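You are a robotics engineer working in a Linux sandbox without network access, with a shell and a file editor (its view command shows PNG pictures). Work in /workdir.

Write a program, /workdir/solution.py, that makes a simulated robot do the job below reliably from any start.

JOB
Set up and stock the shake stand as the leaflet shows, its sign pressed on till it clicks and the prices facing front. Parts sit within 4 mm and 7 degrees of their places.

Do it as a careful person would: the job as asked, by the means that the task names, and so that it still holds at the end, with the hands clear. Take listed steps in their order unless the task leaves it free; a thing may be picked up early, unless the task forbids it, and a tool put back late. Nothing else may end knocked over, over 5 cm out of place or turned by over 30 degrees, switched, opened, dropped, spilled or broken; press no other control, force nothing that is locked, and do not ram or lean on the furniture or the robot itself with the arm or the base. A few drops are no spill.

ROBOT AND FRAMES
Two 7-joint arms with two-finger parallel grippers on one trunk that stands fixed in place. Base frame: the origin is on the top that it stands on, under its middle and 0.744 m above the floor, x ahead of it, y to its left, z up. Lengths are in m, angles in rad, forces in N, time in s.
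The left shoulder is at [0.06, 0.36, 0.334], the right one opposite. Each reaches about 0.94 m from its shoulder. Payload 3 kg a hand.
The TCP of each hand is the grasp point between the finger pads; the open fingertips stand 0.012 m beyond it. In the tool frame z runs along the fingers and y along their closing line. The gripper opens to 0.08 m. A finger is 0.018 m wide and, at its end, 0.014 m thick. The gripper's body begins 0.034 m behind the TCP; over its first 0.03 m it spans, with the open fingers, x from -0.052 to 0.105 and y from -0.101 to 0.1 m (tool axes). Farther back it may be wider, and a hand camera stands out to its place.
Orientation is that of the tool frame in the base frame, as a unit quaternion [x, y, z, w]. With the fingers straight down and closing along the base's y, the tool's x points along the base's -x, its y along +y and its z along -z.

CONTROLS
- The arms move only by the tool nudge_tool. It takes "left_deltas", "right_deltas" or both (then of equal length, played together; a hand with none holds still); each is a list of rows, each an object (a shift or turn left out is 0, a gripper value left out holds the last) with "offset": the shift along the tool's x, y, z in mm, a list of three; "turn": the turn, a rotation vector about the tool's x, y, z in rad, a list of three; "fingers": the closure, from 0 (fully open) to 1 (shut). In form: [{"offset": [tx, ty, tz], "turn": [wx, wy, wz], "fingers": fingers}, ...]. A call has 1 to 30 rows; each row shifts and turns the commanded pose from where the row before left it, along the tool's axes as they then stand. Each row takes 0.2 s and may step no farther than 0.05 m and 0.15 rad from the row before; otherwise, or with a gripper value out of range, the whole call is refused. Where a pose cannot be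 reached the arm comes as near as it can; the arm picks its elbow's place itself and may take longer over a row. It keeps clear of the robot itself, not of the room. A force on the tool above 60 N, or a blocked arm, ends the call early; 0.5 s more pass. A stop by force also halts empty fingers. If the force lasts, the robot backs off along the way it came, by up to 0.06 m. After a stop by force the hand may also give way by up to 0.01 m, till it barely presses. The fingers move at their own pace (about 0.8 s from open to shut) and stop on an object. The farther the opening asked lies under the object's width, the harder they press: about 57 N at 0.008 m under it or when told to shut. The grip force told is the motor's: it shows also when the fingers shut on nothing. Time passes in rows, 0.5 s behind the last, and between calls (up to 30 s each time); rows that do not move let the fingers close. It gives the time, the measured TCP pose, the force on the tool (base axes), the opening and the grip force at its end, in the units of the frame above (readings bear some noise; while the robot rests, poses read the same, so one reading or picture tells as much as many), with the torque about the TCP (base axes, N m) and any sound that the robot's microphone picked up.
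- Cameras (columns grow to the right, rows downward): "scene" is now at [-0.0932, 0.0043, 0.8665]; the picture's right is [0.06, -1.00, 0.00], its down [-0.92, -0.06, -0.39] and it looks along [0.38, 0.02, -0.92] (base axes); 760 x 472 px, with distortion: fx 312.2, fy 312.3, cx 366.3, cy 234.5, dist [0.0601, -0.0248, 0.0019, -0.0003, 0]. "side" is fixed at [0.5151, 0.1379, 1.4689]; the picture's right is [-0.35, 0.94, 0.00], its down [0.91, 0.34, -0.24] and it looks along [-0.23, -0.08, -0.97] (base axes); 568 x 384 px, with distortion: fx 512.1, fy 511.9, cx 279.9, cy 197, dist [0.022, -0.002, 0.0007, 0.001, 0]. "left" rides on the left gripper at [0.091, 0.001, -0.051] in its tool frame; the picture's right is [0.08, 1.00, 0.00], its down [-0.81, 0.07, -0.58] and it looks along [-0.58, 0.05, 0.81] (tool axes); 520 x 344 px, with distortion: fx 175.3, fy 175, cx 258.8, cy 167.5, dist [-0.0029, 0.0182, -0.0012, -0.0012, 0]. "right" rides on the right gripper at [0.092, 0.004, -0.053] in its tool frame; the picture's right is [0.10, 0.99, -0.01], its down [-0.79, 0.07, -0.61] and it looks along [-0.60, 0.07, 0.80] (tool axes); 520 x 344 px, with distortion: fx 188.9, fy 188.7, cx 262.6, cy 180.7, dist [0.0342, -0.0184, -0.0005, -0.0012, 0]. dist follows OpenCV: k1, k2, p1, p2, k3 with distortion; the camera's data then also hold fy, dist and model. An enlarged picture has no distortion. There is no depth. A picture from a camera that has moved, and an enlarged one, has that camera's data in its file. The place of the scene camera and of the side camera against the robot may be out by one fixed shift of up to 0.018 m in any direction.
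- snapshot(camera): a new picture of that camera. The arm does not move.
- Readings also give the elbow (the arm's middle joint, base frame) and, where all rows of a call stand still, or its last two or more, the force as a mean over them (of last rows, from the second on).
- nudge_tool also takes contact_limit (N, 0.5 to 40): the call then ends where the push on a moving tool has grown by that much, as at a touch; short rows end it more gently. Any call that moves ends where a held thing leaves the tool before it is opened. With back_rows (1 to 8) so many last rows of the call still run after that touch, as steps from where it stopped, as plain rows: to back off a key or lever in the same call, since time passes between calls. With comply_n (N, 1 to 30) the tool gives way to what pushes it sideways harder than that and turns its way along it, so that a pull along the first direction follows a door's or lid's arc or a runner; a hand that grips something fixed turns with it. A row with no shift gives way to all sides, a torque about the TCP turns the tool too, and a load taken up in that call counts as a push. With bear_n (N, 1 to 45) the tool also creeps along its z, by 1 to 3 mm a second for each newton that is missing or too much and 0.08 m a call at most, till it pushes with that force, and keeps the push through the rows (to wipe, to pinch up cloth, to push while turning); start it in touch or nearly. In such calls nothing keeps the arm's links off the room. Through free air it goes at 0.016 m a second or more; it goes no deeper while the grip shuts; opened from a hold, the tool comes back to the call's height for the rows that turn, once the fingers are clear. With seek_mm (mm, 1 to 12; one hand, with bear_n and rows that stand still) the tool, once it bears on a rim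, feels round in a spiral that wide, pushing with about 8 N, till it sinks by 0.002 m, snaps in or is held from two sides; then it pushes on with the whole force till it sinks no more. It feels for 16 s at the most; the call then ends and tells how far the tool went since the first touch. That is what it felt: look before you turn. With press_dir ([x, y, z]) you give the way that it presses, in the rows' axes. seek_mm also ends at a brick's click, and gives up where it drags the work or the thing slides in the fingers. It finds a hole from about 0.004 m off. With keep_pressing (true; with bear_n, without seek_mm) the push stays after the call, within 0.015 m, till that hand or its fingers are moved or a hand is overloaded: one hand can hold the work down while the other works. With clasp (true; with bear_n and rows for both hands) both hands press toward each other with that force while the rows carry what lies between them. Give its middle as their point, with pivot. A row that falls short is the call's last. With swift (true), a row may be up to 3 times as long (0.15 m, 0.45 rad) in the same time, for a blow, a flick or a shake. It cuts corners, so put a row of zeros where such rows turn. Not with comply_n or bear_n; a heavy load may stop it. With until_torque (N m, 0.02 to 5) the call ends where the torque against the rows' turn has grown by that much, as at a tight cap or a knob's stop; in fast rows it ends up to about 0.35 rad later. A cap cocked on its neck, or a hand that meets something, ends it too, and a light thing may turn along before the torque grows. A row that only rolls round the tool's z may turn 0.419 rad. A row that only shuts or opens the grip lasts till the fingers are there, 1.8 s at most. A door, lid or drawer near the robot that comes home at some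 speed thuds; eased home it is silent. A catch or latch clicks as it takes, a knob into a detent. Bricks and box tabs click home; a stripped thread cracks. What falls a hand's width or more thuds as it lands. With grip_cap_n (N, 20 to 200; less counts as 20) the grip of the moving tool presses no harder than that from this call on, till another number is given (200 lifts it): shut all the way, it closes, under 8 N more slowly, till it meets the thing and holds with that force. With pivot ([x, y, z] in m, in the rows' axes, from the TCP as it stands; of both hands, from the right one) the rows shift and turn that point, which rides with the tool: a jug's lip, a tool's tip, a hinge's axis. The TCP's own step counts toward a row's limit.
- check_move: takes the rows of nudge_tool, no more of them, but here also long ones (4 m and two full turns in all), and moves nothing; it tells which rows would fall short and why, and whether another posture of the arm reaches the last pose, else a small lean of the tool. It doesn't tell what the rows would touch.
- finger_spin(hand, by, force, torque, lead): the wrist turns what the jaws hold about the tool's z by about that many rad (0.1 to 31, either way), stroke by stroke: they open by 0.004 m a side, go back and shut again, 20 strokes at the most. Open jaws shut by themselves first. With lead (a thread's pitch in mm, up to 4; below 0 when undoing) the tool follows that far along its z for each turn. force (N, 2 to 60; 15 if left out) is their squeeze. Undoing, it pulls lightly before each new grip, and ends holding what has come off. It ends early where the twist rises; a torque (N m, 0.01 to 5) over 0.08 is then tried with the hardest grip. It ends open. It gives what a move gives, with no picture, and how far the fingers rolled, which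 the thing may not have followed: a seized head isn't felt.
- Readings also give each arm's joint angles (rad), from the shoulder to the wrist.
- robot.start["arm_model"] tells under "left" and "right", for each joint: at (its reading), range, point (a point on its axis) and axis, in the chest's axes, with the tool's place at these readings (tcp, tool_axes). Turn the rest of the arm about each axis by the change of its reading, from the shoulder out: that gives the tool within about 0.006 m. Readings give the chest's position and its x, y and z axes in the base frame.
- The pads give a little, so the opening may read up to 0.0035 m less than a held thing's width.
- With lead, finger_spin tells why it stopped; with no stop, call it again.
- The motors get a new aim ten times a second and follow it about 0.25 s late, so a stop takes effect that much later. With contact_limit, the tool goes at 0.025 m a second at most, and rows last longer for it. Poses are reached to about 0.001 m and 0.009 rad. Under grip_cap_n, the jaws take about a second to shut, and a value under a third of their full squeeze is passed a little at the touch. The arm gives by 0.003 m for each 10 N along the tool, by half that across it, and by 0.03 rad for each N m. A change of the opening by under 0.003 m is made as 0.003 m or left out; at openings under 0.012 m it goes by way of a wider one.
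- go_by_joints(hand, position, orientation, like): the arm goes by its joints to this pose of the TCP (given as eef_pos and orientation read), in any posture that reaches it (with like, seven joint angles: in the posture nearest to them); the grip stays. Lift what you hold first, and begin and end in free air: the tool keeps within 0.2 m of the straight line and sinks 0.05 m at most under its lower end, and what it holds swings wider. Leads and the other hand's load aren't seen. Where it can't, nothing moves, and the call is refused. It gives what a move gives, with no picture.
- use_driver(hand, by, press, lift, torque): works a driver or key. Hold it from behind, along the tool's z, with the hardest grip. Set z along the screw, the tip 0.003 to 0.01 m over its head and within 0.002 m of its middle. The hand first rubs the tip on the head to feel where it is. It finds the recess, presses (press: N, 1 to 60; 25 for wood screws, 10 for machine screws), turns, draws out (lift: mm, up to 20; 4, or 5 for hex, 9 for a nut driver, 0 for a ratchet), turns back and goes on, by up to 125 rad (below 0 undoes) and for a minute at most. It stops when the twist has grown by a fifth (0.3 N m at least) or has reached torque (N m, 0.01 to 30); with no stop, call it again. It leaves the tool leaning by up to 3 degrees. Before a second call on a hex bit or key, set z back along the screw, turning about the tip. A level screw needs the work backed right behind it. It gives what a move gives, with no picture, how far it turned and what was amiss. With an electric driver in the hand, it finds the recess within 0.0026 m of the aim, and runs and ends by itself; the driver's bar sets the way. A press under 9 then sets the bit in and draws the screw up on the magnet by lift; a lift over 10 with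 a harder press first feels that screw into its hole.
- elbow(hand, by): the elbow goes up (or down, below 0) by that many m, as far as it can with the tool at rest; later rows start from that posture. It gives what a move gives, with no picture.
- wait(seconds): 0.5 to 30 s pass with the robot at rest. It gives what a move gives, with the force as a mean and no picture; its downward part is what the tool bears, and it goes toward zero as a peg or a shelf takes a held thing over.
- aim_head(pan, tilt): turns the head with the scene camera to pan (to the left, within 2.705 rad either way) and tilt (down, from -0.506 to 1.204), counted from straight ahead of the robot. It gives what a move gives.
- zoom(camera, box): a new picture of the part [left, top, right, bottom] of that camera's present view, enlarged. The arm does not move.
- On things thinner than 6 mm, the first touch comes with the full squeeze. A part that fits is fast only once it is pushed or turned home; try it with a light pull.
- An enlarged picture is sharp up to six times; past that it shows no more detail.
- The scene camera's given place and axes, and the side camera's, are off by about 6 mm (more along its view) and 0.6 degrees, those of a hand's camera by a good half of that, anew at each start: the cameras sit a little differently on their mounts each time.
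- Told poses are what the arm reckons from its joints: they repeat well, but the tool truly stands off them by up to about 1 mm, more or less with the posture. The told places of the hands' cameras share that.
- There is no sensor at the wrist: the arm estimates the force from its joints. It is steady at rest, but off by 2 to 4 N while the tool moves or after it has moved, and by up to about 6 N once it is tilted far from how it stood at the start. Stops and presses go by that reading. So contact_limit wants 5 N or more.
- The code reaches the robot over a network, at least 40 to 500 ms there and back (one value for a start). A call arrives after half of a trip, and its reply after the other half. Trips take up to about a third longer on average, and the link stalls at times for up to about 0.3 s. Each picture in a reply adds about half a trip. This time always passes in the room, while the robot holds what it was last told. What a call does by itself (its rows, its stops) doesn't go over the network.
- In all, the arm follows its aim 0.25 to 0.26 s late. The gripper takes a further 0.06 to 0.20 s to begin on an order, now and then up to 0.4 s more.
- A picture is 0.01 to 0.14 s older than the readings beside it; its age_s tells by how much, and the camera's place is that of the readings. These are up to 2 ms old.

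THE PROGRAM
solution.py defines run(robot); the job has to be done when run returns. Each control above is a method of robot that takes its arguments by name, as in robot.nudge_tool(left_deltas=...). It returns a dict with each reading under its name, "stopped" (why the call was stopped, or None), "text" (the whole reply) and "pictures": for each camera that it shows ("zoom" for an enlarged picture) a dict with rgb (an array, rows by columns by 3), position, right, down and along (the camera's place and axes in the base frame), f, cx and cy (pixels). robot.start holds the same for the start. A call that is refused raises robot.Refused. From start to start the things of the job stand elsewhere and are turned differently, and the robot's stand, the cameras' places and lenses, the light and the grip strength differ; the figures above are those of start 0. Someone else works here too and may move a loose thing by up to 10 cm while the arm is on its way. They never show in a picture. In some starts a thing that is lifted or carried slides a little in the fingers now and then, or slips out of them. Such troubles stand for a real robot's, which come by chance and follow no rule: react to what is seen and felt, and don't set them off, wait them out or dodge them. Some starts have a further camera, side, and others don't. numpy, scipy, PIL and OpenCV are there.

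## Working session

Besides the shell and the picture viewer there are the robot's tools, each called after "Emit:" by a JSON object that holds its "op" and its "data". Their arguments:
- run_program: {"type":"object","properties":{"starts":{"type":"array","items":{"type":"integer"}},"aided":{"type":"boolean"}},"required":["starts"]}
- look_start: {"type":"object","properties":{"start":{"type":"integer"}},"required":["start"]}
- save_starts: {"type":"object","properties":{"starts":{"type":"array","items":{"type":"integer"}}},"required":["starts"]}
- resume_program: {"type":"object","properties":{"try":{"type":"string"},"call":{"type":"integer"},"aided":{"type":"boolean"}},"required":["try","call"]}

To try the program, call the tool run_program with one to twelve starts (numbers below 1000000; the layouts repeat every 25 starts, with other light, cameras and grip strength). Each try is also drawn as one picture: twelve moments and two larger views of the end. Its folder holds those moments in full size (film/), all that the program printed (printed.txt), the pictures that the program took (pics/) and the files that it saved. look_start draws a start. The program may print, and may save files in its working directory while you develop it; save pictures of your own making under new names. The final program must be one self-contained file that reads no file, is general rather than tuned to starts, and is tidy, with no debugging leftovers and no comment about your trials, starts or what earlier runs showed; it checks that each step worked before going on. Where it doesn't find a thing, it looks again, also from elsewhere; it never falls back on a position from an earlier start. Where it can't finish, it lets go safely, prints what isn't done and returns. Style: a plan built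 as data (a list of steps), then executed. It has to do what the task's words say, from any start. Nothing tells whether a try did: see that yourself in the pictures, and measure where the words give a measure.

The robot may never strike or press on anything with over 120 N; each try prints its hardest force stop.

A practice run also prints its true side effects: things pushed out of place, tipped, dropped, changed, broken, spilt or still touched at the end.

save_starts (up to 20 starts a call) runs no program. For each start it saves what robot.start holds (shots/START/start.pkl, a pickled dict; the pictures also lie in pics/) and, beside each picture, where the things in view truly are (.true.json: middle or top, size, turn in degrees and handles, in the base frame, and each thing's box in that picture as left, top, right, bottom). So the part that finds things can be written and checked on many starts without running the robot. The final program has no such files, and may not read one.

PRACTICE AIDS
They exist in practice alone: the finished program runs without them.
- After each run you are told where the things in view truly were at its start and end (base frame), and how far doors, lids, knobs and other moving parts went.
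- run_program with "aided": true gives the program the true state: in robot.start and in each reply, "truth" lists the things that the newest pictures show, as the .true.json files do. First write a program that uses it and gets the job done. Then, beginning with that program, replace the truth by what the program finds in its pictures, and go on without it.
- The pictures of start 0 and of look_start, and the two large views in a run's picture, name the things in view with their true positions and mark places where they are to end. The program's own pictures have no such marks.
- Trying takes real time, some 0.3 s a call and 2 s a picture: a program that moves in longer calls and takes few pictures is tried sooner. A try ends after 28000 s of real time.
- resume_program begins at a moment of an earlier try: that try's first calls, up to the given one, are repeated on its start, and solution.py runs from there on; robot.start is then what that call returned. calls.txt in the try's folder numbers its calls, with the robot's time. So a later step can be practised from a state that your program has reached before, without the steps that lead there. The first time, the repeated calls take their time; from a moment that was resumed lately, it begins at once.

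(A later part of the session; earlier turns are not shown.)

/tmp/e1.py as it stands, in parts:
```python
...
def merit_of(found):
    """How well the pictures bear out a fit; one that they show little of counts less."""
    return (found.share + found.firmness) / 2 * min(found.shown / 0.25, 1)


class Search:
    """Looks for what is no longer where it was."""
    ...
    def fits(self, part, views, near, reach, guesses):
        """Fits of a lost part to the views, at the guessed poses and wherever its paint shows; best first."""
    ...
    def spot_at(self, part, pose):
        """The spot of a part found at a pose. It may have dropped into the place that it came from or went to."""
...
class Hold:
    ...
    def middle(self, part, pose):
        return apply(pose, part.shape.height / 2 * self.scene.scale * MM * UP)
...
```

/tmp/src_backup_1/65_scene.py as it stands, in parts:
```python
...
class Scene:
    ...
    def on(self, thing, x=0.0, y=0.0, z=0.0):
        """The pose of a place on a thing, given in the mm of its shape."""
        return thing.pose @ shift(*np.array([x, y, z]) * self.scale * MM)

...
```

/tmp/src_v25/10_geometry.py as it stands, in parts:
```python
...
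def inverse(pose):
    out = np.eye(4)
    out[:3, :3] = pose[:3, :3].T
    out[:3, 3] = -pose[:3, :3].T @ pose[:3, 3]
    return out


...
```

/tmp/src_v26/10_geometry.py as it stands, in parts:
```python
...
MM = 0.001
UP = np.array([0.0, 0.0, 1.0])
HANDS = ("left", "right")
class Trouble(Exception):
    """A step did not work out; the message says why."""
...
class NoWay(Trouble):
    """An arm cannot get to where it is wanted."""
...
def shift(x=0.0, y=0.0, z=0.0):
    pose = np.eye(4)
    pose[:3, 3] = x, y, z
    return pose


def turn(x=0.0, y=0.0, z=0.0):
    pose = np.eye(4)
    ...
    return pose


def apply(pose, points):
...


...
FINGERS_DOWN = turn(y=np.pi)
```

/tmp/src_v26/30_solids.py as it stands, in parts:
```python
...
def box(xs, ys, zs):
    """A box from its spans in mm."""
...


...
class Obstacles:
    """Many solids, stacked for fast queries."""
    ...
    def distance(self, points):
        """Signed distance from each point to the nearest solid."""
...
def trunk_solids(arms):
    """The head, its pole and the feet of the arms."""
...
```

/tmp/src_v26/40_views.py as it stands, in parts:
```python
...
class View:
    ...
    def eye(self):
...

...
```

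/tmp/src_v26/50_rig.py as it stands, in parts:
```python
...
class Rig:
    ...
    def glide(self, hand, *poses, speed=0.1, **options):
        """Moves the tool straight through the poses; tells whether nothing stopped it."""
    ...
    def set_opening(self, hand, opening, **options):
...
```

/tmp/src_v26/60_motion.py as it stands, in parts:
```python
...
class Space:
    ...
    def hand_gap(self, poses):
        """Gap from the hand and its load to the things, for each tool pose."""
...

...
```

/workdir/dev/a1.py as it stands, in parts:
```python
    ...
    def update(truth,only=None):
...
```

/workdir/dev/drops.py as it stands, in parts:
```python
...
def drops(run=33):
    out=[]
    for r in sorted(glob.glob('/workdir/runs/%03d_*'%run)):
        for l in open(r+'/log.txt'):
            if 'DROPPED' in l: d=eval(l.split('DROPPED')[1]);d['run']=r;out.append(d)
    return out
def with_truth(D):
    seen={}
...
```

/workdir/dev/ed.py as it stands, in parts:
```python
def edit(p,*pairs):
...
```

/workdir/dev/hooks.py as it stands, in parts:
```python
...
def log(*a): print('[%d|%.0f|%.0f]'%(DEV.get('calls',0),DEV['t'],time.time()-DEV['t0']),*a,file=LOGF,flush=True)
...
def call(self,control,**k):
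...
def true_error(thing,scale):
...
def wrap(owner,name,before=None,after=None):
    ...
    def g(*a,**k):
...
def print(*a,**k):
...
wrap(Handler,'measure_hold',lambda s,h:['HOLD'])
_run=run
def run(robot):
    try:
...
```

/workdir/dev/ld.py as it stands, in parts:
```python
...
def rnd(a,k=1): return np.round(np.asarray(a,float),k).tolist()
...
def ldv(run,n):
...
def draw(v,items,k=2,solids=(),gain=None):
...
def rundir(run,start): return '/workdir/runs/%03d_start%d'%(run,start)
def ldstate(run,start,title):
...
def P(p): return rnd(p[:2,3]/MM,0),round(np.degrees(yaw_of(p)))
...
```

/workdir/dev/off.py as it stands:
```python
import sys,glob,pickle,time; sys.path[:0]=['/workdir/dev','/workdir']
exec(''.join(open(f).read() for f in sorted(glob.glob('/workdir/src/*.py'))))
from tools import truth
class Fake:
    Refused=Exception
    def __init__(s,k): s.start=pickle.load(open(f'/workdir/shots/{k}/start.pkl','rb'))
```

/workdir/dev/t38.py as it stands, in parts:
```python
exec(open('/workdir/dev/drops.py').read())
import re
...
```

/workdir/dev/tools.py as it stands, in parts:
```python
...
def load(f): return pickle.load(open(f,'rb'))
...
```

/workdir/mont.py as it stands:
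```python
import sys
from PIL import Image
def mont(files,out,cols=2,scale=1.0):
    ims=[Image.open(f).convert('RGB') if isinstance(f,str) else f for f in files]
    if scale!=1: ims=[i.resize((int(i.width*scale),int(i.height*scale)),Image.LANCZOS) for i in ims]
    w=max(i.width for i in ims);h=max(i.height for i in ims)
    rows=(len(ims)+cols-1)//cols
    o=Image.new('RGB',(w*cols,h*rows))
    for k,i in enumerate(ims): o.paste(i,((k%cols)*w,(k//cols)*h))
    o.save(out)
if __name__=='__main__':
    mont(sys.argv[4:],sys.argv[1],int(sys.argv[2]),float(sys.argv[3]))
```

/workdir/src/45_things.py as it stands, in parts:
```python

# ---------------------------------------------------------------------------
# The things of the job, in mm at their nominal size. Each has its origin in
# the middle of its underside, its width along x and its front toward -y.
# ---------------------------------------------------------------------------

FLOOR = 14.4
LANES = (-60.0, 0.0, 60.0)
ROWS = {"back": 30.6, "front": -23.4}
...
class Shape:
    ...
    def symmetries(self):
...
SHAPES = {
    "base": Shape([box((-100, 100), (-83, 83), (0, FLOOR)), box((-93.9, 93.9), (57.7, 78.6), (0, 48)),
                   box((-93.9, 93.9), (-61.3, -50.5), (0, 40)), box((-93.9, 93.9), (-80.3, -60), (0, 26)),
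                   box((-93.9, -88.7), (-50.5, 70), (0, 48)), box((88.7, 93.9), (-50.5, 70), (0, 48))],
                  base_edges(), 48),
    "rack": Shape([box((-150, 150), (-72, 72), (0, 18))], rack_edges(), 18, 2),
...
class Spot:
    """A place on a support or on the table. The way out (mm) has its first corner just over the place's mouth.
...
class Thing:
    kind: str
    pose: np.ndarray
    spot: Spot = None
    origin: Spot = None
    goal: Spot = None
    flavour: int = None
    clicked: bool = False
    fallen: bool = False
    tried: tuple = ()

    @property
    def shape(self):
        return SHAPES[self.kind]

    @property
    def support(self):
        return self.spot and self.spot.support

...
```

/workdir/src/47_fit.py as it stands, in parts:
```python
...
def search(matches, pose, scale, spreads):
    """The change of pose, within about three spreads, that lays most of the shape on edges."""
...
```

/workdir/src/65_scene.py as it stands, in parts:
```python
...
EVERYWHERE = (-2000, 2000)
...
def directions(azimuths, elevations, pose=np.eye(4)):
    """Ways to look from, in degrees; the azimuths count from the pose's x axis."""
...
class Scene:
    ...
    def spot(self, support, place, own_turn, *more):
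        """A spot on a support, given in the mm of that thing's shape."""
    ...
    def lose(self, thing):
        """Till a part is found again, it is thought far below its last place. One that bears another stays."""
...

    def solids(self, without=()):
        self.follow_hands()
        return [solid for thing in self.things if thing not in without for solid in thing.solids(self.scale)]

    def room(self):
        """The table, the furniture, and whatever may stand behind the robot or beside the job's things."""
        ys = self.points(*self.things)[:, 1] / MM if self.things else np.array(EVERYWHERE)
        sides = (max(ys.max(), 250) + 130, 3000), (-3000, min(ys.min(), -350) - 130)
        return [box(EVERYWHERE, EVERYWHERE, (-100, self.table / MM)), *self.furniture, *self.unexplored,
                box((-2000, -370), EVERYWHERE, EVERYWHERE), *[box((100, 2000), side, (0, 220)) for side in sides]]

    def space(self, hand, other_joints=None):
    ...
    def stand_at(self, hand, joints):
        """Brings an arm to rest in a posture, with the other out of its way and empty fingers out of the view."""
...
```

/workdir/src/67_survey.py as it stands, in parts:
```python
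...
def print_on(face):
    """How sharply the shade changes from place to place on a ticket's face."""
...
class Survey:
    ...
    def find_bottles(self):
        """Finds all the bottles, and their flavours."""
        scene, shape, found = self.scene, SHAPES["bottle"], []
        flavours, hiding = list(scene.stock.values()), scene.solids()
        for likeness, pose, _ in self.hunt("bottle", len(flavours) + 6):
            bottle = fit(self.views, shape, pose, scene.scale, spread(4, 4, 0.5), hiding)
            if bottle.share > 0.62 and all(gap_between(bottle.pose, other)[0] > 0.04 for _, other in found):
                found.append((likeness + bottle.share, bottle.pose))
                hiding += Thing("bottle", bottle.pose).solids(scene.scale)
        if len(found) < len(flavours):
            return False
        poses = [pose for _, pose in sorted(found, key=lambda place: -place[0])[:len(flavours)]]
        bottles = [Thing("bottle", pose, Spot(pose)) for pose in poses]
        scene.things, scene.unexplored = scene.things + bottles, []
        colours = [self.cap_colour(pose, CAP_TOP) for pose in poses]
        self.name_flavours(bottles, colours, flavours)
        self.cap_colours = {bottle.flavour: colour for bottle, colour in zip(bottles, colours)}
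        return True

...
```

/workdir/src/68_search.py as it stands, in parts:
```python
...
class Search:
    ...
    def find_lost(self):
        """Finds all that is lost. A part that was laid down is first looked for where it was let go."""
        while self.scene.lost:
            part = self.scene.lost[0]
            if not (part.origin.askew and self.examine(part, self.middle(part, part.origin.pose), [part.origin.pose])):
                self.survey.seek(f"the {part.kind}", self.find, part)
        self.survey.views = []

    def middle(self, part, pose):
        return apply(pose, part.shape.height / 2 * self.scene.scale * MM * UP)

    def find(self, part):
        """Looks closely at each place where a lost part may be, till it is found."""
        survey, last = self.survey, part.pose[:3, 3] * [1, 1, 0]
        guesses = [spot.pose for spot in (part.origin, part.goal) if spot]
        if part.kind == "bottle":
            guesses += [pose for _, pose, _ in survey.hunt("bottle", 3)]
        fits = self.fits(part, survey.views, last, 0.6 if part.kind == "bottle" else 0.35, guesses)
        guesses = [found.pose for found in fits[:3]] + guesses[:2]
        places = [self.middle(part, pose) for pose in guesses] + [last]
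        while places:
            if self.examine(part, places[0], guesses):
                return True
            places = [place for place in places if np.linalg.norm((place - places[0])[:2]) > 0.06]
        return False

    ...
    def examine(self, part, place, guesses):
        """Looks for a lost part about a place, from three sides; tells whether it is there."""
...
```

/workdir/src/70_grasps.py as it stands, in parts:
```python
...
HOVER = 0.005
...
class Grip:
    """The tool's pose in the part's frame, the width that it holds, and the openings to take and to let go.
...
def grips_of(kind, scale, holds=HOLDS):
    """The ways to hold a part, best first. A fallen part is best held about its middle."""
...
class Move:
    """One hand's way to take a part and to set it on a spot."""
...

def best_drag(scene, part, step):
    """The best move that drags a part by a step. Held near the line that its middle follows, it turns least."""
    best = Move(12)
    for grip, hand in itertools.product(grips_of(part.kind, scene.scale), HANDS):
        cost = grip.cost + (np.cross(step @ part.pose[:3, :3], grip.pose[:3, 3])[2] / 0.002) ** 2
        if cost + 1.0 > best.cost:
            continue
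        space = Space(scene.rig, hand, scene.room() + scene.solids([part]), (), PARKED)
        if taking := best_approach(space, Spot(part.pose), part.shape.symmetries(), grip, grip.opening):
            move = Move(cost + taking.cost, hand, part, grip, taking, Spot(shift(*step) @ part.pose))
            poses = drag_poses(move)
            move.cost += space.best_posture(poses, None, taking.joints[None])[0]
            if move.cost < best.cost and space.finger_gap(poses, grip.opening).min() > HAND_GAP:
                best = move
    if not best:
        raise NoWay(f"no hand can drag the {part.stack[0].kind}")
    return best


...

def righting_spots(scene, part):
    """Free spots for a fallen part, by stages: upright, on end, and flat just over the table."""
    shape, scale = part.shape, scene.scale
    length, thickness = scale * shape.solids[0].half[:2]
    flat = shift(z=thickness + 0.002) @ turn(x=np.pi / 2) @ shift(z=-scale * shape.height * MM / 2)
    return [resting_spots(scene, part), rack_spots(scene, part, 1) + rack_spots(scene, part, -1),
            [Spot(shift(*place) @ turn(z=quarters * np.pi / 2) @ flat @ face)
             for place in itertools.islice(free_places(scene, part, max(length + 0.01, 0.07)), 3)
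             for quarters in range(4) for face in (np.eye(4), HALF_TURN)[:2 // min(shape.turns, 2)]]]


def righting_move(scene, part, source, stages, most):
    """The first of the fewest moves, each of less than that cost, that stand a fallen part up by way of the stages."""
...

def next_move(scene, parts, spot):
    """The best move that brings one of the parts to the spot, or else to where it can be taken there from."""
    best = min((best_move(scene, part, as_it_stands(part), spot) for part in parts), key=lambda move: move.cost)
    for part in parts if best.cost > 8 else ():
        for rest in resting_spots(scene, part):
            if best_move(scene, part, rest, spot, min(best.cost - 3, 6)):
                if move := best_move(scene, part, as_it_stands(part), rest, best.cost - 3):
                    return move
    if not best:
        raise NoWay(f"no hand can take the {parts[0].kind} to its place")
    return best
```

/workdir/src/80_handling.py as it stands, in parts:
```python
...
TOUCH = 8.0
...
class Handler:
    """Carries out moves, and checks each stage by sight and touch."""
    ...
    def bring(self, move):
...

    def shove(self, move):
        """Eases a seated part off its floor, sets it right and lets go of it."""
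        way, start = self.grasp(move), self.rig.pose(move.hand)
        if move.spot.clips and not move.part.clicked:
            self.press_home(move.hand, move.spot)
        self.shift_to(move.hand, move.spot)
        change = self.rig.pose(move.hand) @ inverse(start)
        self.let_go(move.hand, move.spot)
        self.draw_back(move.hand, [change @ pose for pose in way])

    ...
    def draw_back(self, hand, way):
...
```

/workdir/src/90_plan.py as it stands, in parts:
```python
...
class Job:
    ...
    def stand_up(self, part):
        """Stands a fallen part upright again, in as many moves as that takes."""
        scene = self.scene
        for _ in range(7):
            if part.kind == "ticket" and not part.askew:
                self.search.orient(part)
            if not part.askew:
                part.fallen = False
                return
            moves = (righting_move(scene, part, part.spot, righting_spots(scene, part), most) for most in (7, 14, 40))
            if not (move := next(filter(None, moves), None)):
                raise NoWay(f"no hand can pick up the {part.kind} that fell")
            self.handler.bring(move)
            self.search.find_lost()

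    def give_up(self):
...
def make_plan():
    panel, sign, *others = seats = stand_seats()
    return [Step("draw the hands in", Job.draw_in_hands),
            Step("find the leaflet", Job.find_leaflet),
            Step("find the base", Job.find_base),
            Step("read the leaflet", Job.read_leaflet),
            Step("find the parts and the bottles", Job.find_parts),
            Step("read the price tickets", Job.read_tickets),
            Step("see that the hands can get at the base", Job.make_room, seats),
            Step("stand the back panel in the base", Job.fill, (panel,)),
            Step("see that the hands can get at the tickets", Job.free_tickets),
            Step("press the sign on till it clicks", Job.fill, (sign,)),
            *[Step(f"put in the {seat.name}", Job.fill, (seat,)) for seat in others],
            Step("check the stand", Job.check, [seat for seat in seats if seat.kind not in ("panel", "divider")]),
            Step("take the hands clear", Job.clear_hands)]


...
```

```bash
cd /workdir; python - <<'EOF'
exec(open('/workdir/dev/ed.py').read())
edit('65_scene.py',
('''        """The table, the furniture, and whatever may stand behind the robot or beside the job's things."""''','''        """The table, the furniture, and what may stand behind the robot, beside the job or where a lost part was."""'''),
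('''                box((-2000, -370), EVERYWHERE, EVERYWHERE), *[box((100, 2000), side, (0, 220)) for side in sides]]''',
'''                box((-2000, -370), EVERYWHERE, EVERYWHERE), *[box((100, 2000), side, (0, 220)) for side in sides],
                *[solid for part in self.lost for solid in part.solids(self.scale, part.origin.pose)]]'''))
EOF
cat > dev/t39.py <<'EOF'
exec(open('/workdir/dev/drops.py').read())
D=with_truth(drops());out=[]
for i,d in enumerate(D):
    V=[ldv(d['run'],n) for n in d['views']];v=V[0];k=int(d['run'].split('start')[1])
    job=ldstate(33,k,'stand the back');sc=job.scene;sc.things=v.things;sc.lost=[]
    L=eval([l for l in open(d['run']+'/log.txt') if 'name_flavours' in l][0].split('->')[1].replace(') (','),('));job.survey.cap_colours={f:np.array(c) for f,_,c in L}
    if not d['true']: continue
    part=Thing(d['kind'],shift(*d['at']),flavour=d['flavour']);sc.things.append(part);part.origin=Spot(shift(z=-1));sc.lose(part)
    S=Search(job.survey);F=S.fits(part,V,np.array(d['true'][0])+[.02,.02,0],0.12,[])
    print(i,k,d['kind'],d['true'][2],['%.2f(%.2f) e%.0f'%(merit_of(f),f.shown,np.linalg.norm(S.middle(part,f.pose)-d['true'][0])/MM) for f in F],flush=True)
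    if F and np.linalg.norm(S.middle(part,F[0].pose)-d['true'][0])<0.006: out.append((i,k,d['kind'],d['views'][0],F[0].pose))
pickle.dump(out,open('/workdir/dev/fallen.pkl','wb'))
EOF
./mk; kill %1 2>/dev/null; OMP_NUM_THREADS=1 timeout 570 python dev/t39.py 2>&1 | tail -70
```

```text
0 26 sign 94 ['0.81(0.50) e2', '0.68(0.59) e1', '0.38(0.45) e16']
1 26 divider 16 ['0.91(0.68) e1', '0.89(0.68) e1', '0.54(0.72) e14']
2 26 ticket 90 ['1.00(0.43) e1', '1.00(0.28) e3', '0.57(0.77) e20']
3 26 ticket 90 ['0.93(0.76) e0', '0.92(0.76) e0', '0.46(0.66) e35']
4 26 ticket 90 ['0.83(0.72) e1', '0.66(0.59) e7', '0.43(0.76) e26']
5 26 bottle 90 ['0.99(0.48) e2', '0.86(0.50) e14', '0.38(0.43) e17']
6 26 bottle 0 ['0.88(1.00) e1', '0.59(0.64) e22', '0.56(0.56) e16']
7 26 bottle 90 ['0.89(0.68) e2', '0.88(0.69) e2', '0.73(0.73) e14']
8 28 sign 94 ['0.90(0.53) e1', '0.55(0.41) e9', '0.43(0.53) e12']
9 28 divider 90 ['1.00(0.55) e1', '0.99(0.55) e1', '0.37(0.53) e18']
10 28 divider 90 ['1.00(0.61) e1', '1.00(0.68) e1', '0.47(0.66) e16']
11 28 ticket 90 ['0.99(0.56) e1', '0.74(0.68) e22', '0.70(0.66) e10']
12 28 ticket 90 ['0.97(0.64) e1', '0.93(0.61) e1', '0.55(0.66) e5']
13 28 ticket 86 ['0.94(0.67) e1', '0.92(0.66) e1', '0.40(0.70) e13']
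14 28 bottle 0 ['0.93(1.00) e1', '0.71(1.00) e4', '0.67(0.58) e20']
15 28 bottle 90 ['0.99(0.75) e0', '0.66(0.96) e10', '0.59(0.73) e8']
16 28 bottle 0 ['0.86(1.00) e2', '0.58(1.00) e10', '0.47(1.00) e17']
17 29 sign 0 ['0.90(0.62) e1', '0.89(0.62) e1', '0.71(0.51) e8']
18 29 divider 90 ['0.99(0.45) e1', '0.72(0.59) e5', '0.36(0.62) e24']
19 29 ticket 90 ['0.95(0.66) e1', '0.94(0.66) e1', '0.94(0.66) e1']
20 29 ticket 116 ['0.70(0.61) e4', '0.61(0.73) e42', '0.52(0.67) e16']
21 29 ticket 0 ['0.94(0.80) e1', '0.61(0.55) e9', '0.54(0.64) e11']
22 29 bottle 90 ['0.96(0.81) e1', '0.82(0.81) e16', '0.46(0.71) e23']
23 29 bottle 90 ['0.92(0.74) e1', '0.55(0.71) e29', '0.40(0.74) e18']
24 29 bottle 0 ['0.92(1.00) e1', '0.72(1.00) e3', '0.56(1.00) e14']
25 32 divider 6 ['0.89(0.44) e1', '0.64(0.44) e5', '0.50(0.69) e24']
26 32 divider 110 ['0.80(0.68) e0', '0.72(0.65) e0', '0.40(0.68) e9']
27 32 ticket 90 ['1.00(0.51) e2', '0.81(0.24) e8', '0.47(0.77) e24']
28 32 ticket 0 ['0.82(0.72) e1', '0.79(0.75) e1', '0.53(0.65) e13']
29 32 ticket 90 ['0.85(0.60) e1', '0.43(0.70) e18', '0.42(0.65) e13']
30 32 bottle 0 ['0.93(1.00) e1', '0.40(0.97) e24', '0.37(0.56) e28']
31 32 bottle 0 ['0.94(1.00) e1', '0.31(1.00) e40', '0.29(1.00) e41']
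32 32 bottle 0 ['0.96(1.00) e1', '0.46(0.56) e17', '0.43(0.57) e54']
33 34 sign 0 ['0.87(0.62) e1', '0.85(0.66) e1', '0.84(0.62) e1']
34 34 divider 90 ['0.99(0.64) e2', '0.93(0.64) e2', '0.82(0.66) e2']
35 34 ticket 90 ['0.80(0.73) e39', '0.76(0.74) e40', '0.64(0.70) e38']
36 34 ticket 90 ['0.86(0.24) e6', '0.70(0.69) e64', '0.61(0.67) e60']
37 34 ticket 90 ['0.83(0.64) e1', '0.82(0.62) e1', '0.77(0.59) e4']
38 34 bottle 0 []
39 34 bottle 0 ['0.93(1.00) e1', '0.74(1.00) e8', '0.43(0.58) e36']
40 34 bottle 90 ['0.96(0.69) e1', '0.94(0.69) e1', '0.86(0.71) e17']
41 37 sign 94 ['0.86(0.51) e1', '0.86(0.51) e1', '0.25(0.08) e12']
42 37 divider 86 ['1.00(0.64) e1', '0.28(0.59) e128', '0.16(0.56) e125']
43 37 divider 90 ['0.94(0.49) e1', '0.92(0.49) e1', '0.91(0.53) e6']
44 37 ticket 91 ['0.85(0.58) e1', '0.55(0.61) e8', '0.50(0.74) e26']
45 37 ticket 80 ['0.89(0.60) e0', '0.81(0.60) e1', '0.51(0.66) e9']
46 37 ticket 90 ['0.89(0.66) e3', '0.63(0.71) e10', '0.46(0.77) e73']
47 37 bottle 0 ['0.57(0.60) e11', '0.47(0.81) e51', '0.35(0.91) e36']
48 37 bottle 90 ['0.99(0.69) e1', '0.99(0.69) e1', '0.75(0.76) e17']
49 37 bottle 0 ['0.94(1.00) e1', '0.45(0.61) e23', '0.38(0.80) e45']
```

```bash
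cd /workdir; ls dev/fallen.pkl; cat > dev/t40.py <<'EOF'
exec(open('/workdir/dev/ld.py').read())
def desc(m):
    t=m.spot.pose;g=m.grip;up=t[2,2];st='up' if up>.9 else ('end' if abs(t[2,0])>.9 and m.part.kind!='bottle' else 'flat')
    tk=m.part.pose@m.taking.turn@g.pose
    return '%s w%.0f at%s tilt%.0f->%s%s c%.1f'%(m.hand[0].upper(),g.width/MM,rnd(g.pose[:3,3]/MM,0),np.degrees(np.arccos(-tk[2,2])),st,'' if m.spot.support else '(T)',m.cost)
for i,k,kind,n,pose in pickle.load(open('/workdir/dev/fallen.pkl','rb')):
    if kind not in sys.argv[1:] and str(i) not in sys.argv[1:]: continue
    v=ldv(rundir(33,k),n);job=ldstate(33,k,'stand the back');sc=job.scene;sc.things=v.things;sc.lost=[]
    part=Thing(kind,pose);sc.things.append(part);S=Search(job.survey);part.spot=S.spot_at(part,pose);part.pose=part.spot.pose;out=[];t=time.time()
    while part.askew and len(out)<5:
        m=next(filter(None,(righting_move(sc,part,part.spot,righting_spots(sc,part),most) for most in (7,14,40))),None)
        if not m: out.append('XXX');break
        out.append(desc(m));part.pose=m.spot.pose;part.spot=Spot(part.pose,way_out=None) if m.spot.askew else m.spot
    if out: print(i,k,kind,P(pose)[0],round(np.degrees(np.arccos(pose[2,2]))),'|',' ; '.join(out),'%.0fs'%(time.time()-t),flush=True)
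EOF
pkill -f t23.py; cat /tmp/t23.out | tail -n +17 | cut -c1-200; (OMP_NUM_THREADS=1 timeout 570 python dev/t40.py sign divider > /tmp/a.out 2>&1 &) ; OMP_NUM_THREADS=1 timeout 560 python dev/t40.py bottle ticket > /tmp/b.out 2>&1; cat /tmp/a.out /tmp/b.out
```

```text
dev/fallen.pkl
5 ([392.0, -178.0], 106) -> [] [] 75s
    p:L0.3 s:L0.4 d:L0.8 d:L0.8 b:R0.2 b:R0.7 b:R0.9 b:R0.6 b:R1.6 b:R0.9 t:R1.8 t:R1.5 t:L1.5
6 ([385.0, 128.0], 139) -> [] [] 22s
    p:L0.3 s:L0.3 d:L0.9 d:L0.9 b:L0.7 b:R0.9 b:L0.9 b:R0.3 b:L0.3 b:L0.8 t:L1.2 t:L1.5 t:L1.1
8 ([372.0, 88.0], 111) -> [[-30.0, -30.0]] [([198.0, 155.0], [500.0, 280.0]), ('left', [-0.0, 65.0], np.float64(0.4))] 38s
    p:R1.3 s:L2.0 d:R0.5 d:L1.1 b:R0.9 b:L0.7 b:L0.6 b:L0.7 b:L0.4 b:L0.3 t:L2.9 t:L2.8L2.0 t:L2.2
10 ([321.0, 131.0], 97) -> [] [] 29s
    p:L1.5 s:L1.2 d:L1.0 d:R1.7 b:L1.0 b:L0.9 b:L1.0 b:L1.6 b:R0.4 b:R0.3 t:L1.6 t:L1.7 t:L1.4
11 ([321.0, 10.0], -76) -> [] [] 72s
    p:R3.1 s:R3.9 d:R1.0 d:L1.7 b:L0.7 b:L0.9 b:L0.8 b:L1.3 b:R1.2 b:L0.4 t:L3.2 t:L3.6L2.5 t:L3.0
13 ([246.0, 145.0], -61) -> [[30.0, 0.0]] [([429.0, 86.0], [500.0, 280.0]), ('left', [37.0, 73.0], np.float64(0.5))] 60s
    p:L0.7 s:L1.1 d:R2.9 d:L1.1 b:L2.6 b:R0.6 b:L0.8 b:R1.4 b:R0.4 b:L0.5 t:L3.4 t:L5.5 t:L1.9
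0 26 sign [202.0, 528.0] 94 | L w58 at[30.0, -16.0, 29.0] tilt11->end c3.7 ; L w4 at[-75.0, 0.0, 34.0] tilt105->up c5.0 20s
1 26 divider [337.0, 315.0] 16 | R w3 at[-1.0, 0.0, 32.0] tilt1->up c1.1 5s
8 28 sign [400.0, 432.0] 94 | L w57 at[1.0, -17.0, 28.0] tilt20->end c1.4 ; L w4 at[-77.0, 0.0, 33.0] tilt60->up c1.6 31s
9 28 divider [338.0, 553.0] 89 | XXX 4s
10 28 divider [344.0, 291.0] 91 | L w57 at[22.0, -18.0, 28.0] tilt40->end c2.3 ; L w3 at[-47.0, 0.0, 46.0] tilt45->up c1.0 21s
17 29 sign [261.0, 354.0] 0 | L w4 at[-79.0, 0.0, 34.0] tilt30->up c2.7 10s
18 29 divider [189.0, 228.0] 89 | XXX 6s
25 32 divider [221.0, 660.0] 6 | L w3 at[-1.0, 0.0, 35.0] tilt16->up c0.5 5s
26 32 divider [302.0, 372.0] 110 | XXX 5s
33 34 sign [308.0, 403.0] 0 | R w4 at[1.0, 0.0, 46.0] tilt30->up c0.6 14s
34 34 divider [256.0, 160.0] 90 | L w56 at[15.0, -18.0, 27.0] tilt30->end c2.6 ; L w3 at[-45.0, 0.0, 30.0] tilt60->up c1.3 25s
41 37 sign [403.0, 257.0] 94 | L w62 at[1.0, -17.0, 33.0] tilt21->end c0.6 ; R w4 at[44.0, 0.0, 51.0] tilt60->up c1.9 27s
42 37 divider [398.0, 496.0] 85 | L w62 at[-1.0, -18.0, 33.0] tilt29->end c0.6 ; L w3 at[-1.0, 0.0, 35.0] tilt75->up c0.5 26s
43 37 divider [686.0, 117.0] 90 | XXX 6s
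2 26 ticket [254.0, 570.0] 89 | L w42 at[-16.0, 17.0, 21.0] tilt15->end c2.6 ; L w4 at[-15.0, 0.0, 33.0] tilt30->up(T) c2.2 33s
3 26 ticket [274.0, 484.0] 90 | L w4 at[-15.0, 0.0, 21.0] tilt0->end c2.1 ; L w4 at[-15.0, 0.0, 33.0] tilt30->up(T) c1.8 41s
4 26 ticket [180.0, 401.0] 90 | XXX 21s
5 26 bottle [276.0, -18.0] 90 | R w50 at[6.0, 0.0, 21.0] tilt25->flat(T) c2.1 ; L w50 at[7.0, 0.0, 64.0] tilt10->up(T) c1.2 34s
7 26 bottle [160.0, -243.0] 90 | L w34 at[3.0, 0.0, 117.0] tilt0->up(T) c3.9 8s
11 28 ticket [297.0, 384.0] 90 | L w45 at[-0.0, 18.0, 34.0] tilt50->up c2.2 28s
12 28 ticket [225.0, 492.0] 90 | L w45 at[-0.0, 16.0, 34.0] tilt10->flat(T) c3.2 ; L w42 at[-15.0, 17.0, 21.0] tilt15->end c2.5 ; L w4 at[-14.0, 0.0, 32.0] tilt30->up(T) c3.0 183s
13 28 ticket [255.0, 320.0] 85 | L w45 at[0.0, 18.0, 30.0] tilt30->up c1.9 17s
15 28 bottle [328.0, -77.0] 89 | L w49 at[-6.0, 0.0, 65.0] tilt34->up(T) c0.7 17s
```

```bash
cd /workdir; pkill -f t40.py; cat > dev/t41.py <<'EOF'
exec(open('/workdir/dev/ld.py').read())
ims=[]
for i,k,kind,n,pose in pickle.load(open('/workdir/dev/fallen.pkl','rb')):
    if str(i) not in sys.argv[1:]: continue
    v=ldv(rundir(33,k),n+1);v.n=i;ims.append(draw(v,[(SHAPES[kind],pose,v.d['scale'])],1))
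    print(i,rnd(pose[:3,3]/MM),rnd(v.d['table']/MM),rnd(pose[2,:3],2))
mont(ims,'/tmp/m.png',3)
EOF
python dev/t41.py 9 18 26 43 4 3
```

```text
3 [274.4, 483.7, 40.4] -1.1 [-1.0, -0.0, -0.0]
4 [180.3, 400.8, 9.1] -1.1 [0.38, 0.92, 0.0]
9 [337.8, 552.7, -8.3] -8.7 [-0.01, 1.0, 0.02]
18 [189.4, 227.7, -6.0] -7.5 [0.0, 1.0, 0.02]
26 [301.8, 372.3, 19.3] -3.5 [0.0, 0.94, -0.34]
43 [686.4, 116.6, -1.2] -3.3 [0.0, 1.0, -0.0]
```

View /tmp/m.png

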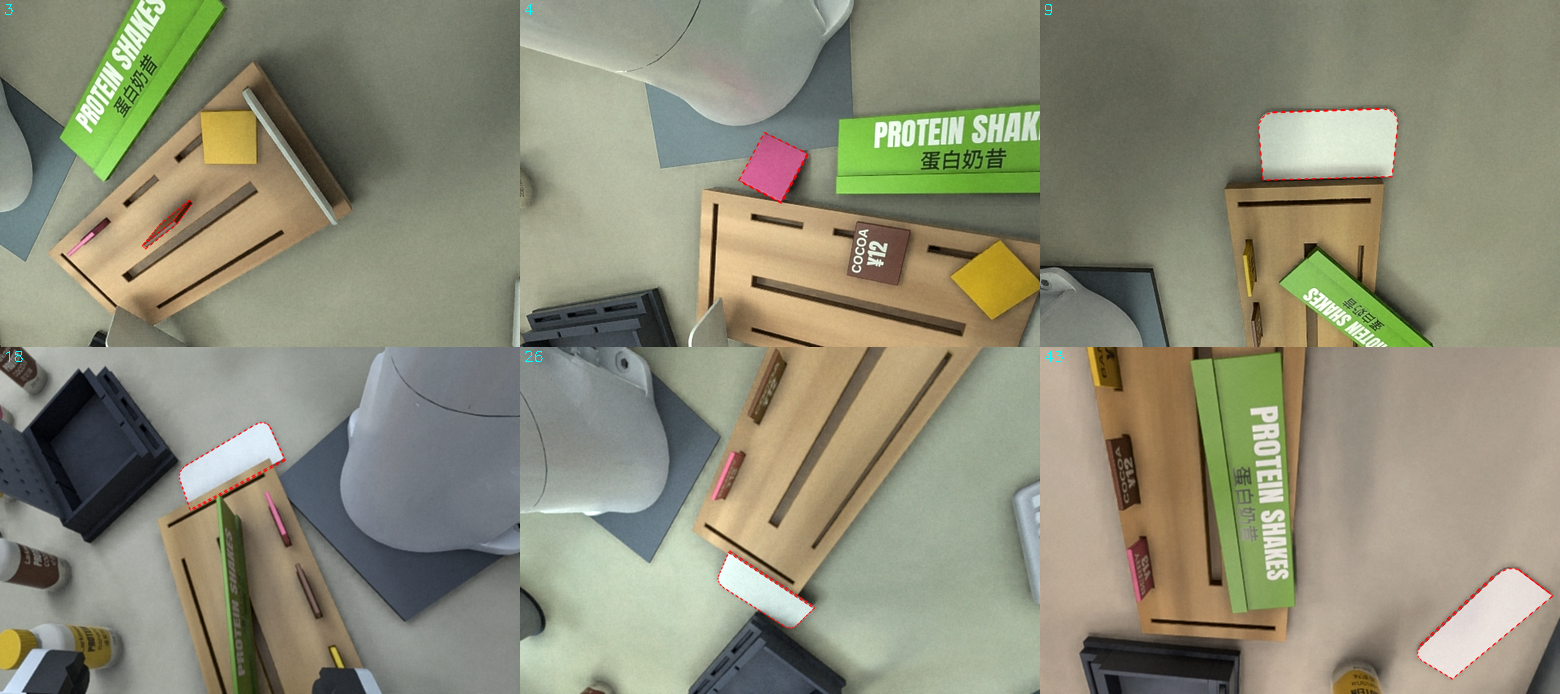

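```bash
cd /workdir; cat > /tmp/e2.py <<'EOF'
exec(open('/workdir/dev/ed.py').read())
s=open('src/70_grasps.py').read()
a=s.index('def righting_spots');b=s.index('def next_move')
right=s[a:b];s=s[:a]+s[b:];open('src/70_grasps.py','w').write(s)
open('src/78_righting.py','w').write('''

# ---------------------------------------------------------------------------
# Choosing how to stand a fallen part up again
# ---------------------------------------------------------------------------

'''+right+'''def sliding_move(scene, part):
    """The best move that slides a lying plate toward open table under the fingertips."""
    top, grips = scene.middle(part) + (scene.scale * part.shape.solids[-1].half[1] + HOVER) * UP, []
    for about, tilt in itertools.product(np.radians(range(0, 360, 45)), np.radians([0, 25, -25, 45, -45])):
        tool = shift(*top) @ turn(z=about) @ FINGERS_DOWN @ turn(y=tilt) @ shift(0.009 * np.sign(tilt), 0, -0.012)
        grips.append(Grip(inverse(part.pose) @ tool, 0, 0.012, 0.012, tilt ** 2))
    points = np.concatenate([solid.points(0.015) for solid in part.solids(scene.scale)])
    things = Obstacles(scene.solids([part]))
    walls = Obstacles([*scene.furniture, *trunk_solids(scene.rig.arms.values())])

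    def room(step):
        return np.minimum([things.distance(points + step).min(), walls.distance(points + step).min()], (0.04, 0.12))

    steps = [length * way for length in (0.04, 0.07, 0.1, 0.14) for way in directions(range(0, 360, 15), [0])]
    least = np.minimum(room(np.zeros(3)), 0) - 0.002
    steps = [step for step in steps if all(all(room(stage) > least) for stage in np.linspace(0, step, 12))]
    for step in sorted(steps, key=lambda step: 0.1 * np.linalg.norm(step) - room(step) @ (1, 0.4))[:8]:
        with suppress(NoWay):
            return best_drag(scene, part, step, grips)
    return Move()
''')
edit('70_grasps.py',
('''def best_drag(scene, part, step):''','''def best_drag(scene, part, step, grips=()):'''),
('''    best = Move(12)
    for grip, hand in itertools.product(grips_of(part.kind, scene.scale), HANDS):''','''    best, turns = Move(12), [np.eye(4)] if grips else part.shape.symmetries()
    for grip, hand in itertools.product(grips or grips_of(part.kind, scene.scale), HANDS):'''),
('''        cost = grip.cost + (np.cross(step @ part.pose[:3, :3], grip.pose[:3, 3])[2] / 0.002) ** 2''',
'''        cost = grip.cost + (np.cross(step, (part.pose @ grip.pose)[:3, 3] - scene.middle(part))[2] / 0.002) ** 2'''),
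('''Spot(part.pose), part.shape.symmetries(), grip, grip.opening):''','''Spot(part.pose), turns, grip, grip.opening):'''))
edit('65_scene.py',
('''    def solids(self, without=()):''','''    def middle(self, thing, pose=None):
        return apply(thing.pose if pose is None else pose, thing.shape.height / 2 * self.scale * MM * UP)

    def solids(self, without=()):'''))
edit('68_search.py',
('''    def middle(self, part, pose):
        return apply(pose, part.shape.height / 2 * self.scene.scale * MM * UP)

''',''),
('''        while self.scene.lost:
            part = self.scene.lost[0]
            if not (part.origin.askew and self.examine(part, self.middle(part, part.origin.pose), [part.origin.pose])):''',
'''        scene = self.scene
        while scene.lost:
            part = scene.lost[0]
            if not (part.origin.askew and self.examine(part, scene.middle(part, part.origin.pose), [part.origin.pose])):'''),
('''[self.middle(part, pose) for pose in guesses]''','''[self.scene.middle(part, pose) for pose in guesses]'''))
edit('80_handling.py',
('''    def shove(self, move):''','''    def slide(self, move):
        """Slides a lying part over the table under the fingertips."""
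        rig, hand, part = self.rig, move.hand, move.part
        tool = part.pose @ move.grip.pose
        self.scene.stand_at(hand, move.taking.joints)
        rig.set_opening(hand, move.grip.opening)
        way = [shift(*offset) @ tool for offset in move.taking.offsets]
        if rig.glide(hand, *way[::-1], tool, contact_limit=TOUCH):
            rig.glide(hand, shift(z=-2 * HOVER) @ tool, contact_limit=0.75 * TOUCH, speed=0.01)
            rig.glide(hand, shift(*(move.spot.pose - part.pose)[:2, 3]) @ rig.aims[hand], speed=0.025,
                      bear_n=TOUCH, press_dir=(-tool[2, :3]).tolist())
        rig.aims[hand] = rig.pose(hand)
        self.draw_back(hand, [shift(*offset) @ rig.pose(hand) for offset in move.taking.offsets])
        part.pose, part.spot = move.spot.pose, move.spot
        self.scene.lose(part)

    def shove(self, move):'''))
edit('90_plan.py',
('''            moves = (righting_move(scene, part, part.spot, righting_spots(scene, part), most) for most in (7, 14, 40))
            if not (move := next(filter(None, moves), None)):
                raise NoWay(f"no hand can pick up the {part.kind} that fell")
            self.handler.bring(move)
            self.search.find_lost()
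''','''            self.pick_up(part)
            self.search.find_lost()
        raise Trouble(f"the {part.kind} that fell does not stay upright")

    def pick_up(self, part):
        """Takes a fallen part one stage on. A plate that lies where it is hard to get at is first slid into the open."""
        scene, stages = self.scene, righting_spots(self.scene, part)
        for most in (7, 20):
            if move := righting_move(scene, part, part.spot, stages, most):
                return self.handler.bring(move)
            if part.kind != "bottle" and abs(part.pose[2, 1]) > 0.8 and part.slides < 2:
                if move := sliding_move(scene, part):
                    part.slides += 1
                    return self.handler.slide(move)
        raise NoWay(f"no hand can pick up the {part.kind} that fell")
'''),
('''        scene = self.scene
        for _ in range(7):''','''        for _ in range(8):'''))
edit('45_things.py',('''    fallen: bool = False
''','''    fallen: bool = False
    slides: int = 0
'''))
edit('dev/t40.py',
('''        m=next(filter(None,(righting_move(sc,part,part.spot,righting_spots(sc,part),most) for most in (7,14,40))),None)
        if not m: out.append('XXX');break
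''','''        M=[];job.handler.bring=M.append;job.handler.slide=lambda m:(M.append(m),out.append('SLIDE %s'%rnd((m.spot.pose-part.pose)[:2,3]/MM,0)))
        try: job.pick_up(part);m=M[0]
        except NoWay: out.append('XXX');break
'''),('len(out)<5','len(out)<8'))
edit('dev/hooks.py',
('''_run=run
''','''def desc(m):
    t=m.spot.pose;g=m.grip;st='up' if t[2,2]>.9 else ('end' if abs(t[2,0])>.9 and m.part.kind!='bottle' else 'flat');tk=m.part.pose@m.taking.turn@g.pose
    return '%s %s w%.0f at%s tilt%.0f->%s%s %s c%.1f'%(m.part.kind,m.hand,g.width/MM,rnd(g.pose[:3,3]/MM,0),np.degrees(np.arccos(-tk[2,2])),st,'' if m.spot.support else '(T)',P(t)[0],m.cost)
wrap(Handler,'bring',lambda s,m:['RIGHTING',desc(m)] if m.part.askew else [])
wrap(Handler,'slide',lambda s,m:['SLIDE',desc(m),rnd((m.spot.pose-m.part.pose)[:2,3]/MM,0)])
wrap(Search,'fits',None,lambda r,s,p,v,*a:[p.kind,[x.n for x in v],['%.2f %s t%.0f'%(merit_of(f),rnd(s.scene.middle(p,f.pose)/MM,0),np.degrees(np.arccos(min(1,f.pose[2,2])))) for f in r[:3]]])
wrap(Search,'examine',None,lambda r,s,p,*a:['EXAMINE',r,p.kind,rnd(s.scene.middle(p)/MM,0),rnd(p.pose[2,:3],2),'askew'*p.askew,'home'*bool(p.support),true_error(p,s.scene.scale)])
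wrap(Search,'orient',None,lambda r,s,p:['ORIENT',p.askew,P(p.pose),true_error(p,s.scene.scale)])
wrap(Survey,'face_of',None,lambda r,*a:[None] if r is None else rnd([print_on(r)[8:-8,1:6].mean(),print_on(r)[:,8:].mean()],3))
_run=run
'''))
EOF
python /tmp/e2.py; cat > dev/x3.py <<'EOF'
# drops several parts on purpose (once each), by opening the fingers on the way
TRIES=12
_take=Handler.take;DROPS={}
def take(self,move):
    _take(self,move);rig,sc,h,part=self.rig,self.scene,move.hand,move.part
    rng=DEV.setdefault('rng',np.random.default_rng(int(rig.robot.start['pictures']['left']['rgb'].sum())))
    if not DROPS: DROPS.update(WANT(rng))
    if not part.origin.askew and not hasattr(part,'dropped') and DROPS.get(part.kind,[]) and DROPS[part.kind].pop(0):
        part.dropped=True;part.goal=move.spot
        d=rng.normal(size=2)*rng.choice([0.008,0.02,0.04])
        to=shift(*d,rng.uniform(0,0.06))@rig.pose(h)@turn(*rng.normal(size=3)*[.15,.15,.3]*(2 if part.kind=='bottle' else 1))
        if sc.space(h).hand_gap(to)[0]>0.01: rig.glide(h,to)
        rig.set_opening(h,0.08);log('DROPPING',part.kind);rig.call('wait',seconds=1);raise Trouble('dropped '+part.kind)
Handler.take=take
WANT=lambda rng:{'sign':[rng.random()<.7],'divider':[0,1] if rng.random()<.5 else [1,0],'bottle':[0]*rng.integers(5)+[1],'ticket':[0]*rng.integers(3)+[1]}
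EOF
./mk; OMP_NUM_THREADS=1 timeout 560 python dev/t40.py 9 18 26 43 > /tmp/a.out 2>&1 & cd /workdir; sleep 1; OMP_NUM_THREADS=1 timeout 500 python dev/t40.py 4 22 23; wait; cat /tmp/a.out
```

```text
4 26 ticket [180.0, 401.0] 90 | XXX 12s
22 29 bottle [441.0, -36.0] 90 | XXX 2s
23 29 bottle [534.0, 124.0] 90 | L w51 at[-6.0, 0.0, 61.0] tilt25->flat(T) c0.3 ; L w51 at[-6.0, 0.0, 68.0] tilt35->up(T) c0.9 20s
9 28 divider [338.0, 553.0] 89 | SLIDE [0.0, 40.0] ; L w0 at[-0.0, 18.0, 29.0] tilt0->flat(T) c0.3 ; L w57 at[-8.0, 18.0, 28.0] tilt50->end c1.8 ; L w3 at[-1.0, 0.0, 31.0] tilt75->up c0.6 18s
18 29 divider [189.0, 228.0] 89 | SLIDE [-87.0, -50.0] ; L w0 at[0.0, 19.0, 30.0] tilt0->flat(T) c2.0 ; L w59 at[-1.0, -18.0, 30.0] tilt20->end c2.3 ; L w3 at[-47.0, 0.0, 32.0] tilt60->up c1.3 16s
26 32 divider [302.0, 372.0] 110 | SLIDE [135.0, 36.0] ; L w0 at[0.0, 19.0, 21.0] tilt45->flat(T) c3.0 ; SLIDE [35.0, 20.0] ; L w0 at[0.0, 17.0, 24.0] tilt0->flat(T) c0.8 ; XXX 5s
43 37 divider [686.0, 117.0] 90 | SLIDE [-99.0, 99.0] ; L w0 at[-2.0, 21.0, 28.0] tilt25->flat(T) c0.5 ; L w62 at[0.0, 17.0, 33.0] tilt10->end c1.0 ; L w3 at[-1.0, 0.0, 35.0] tilt75->up c0.5 16s
```

```bash
cd /workdir; ./mk dev/x3.py; python -c "import ast;ast.parse(open('solution.py').read())"; cat dev/odd.sh
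```

```text
#!/bin/sh
# unusual log lines
for r in "$@"; do echo "## $r"; grep -v "sits -> False -\|measure panel \[\]\|measure sign \[\]" $r/log.txt | grep "False\|PRINT\|HOLD\|ROUTE\|DRAG\|SHOVE\|REFUSED\| ! \| ? \|VIA\|CRASH\|shift_to" | grep -v "snap$" | cut -c1-${W:-170}; done
```

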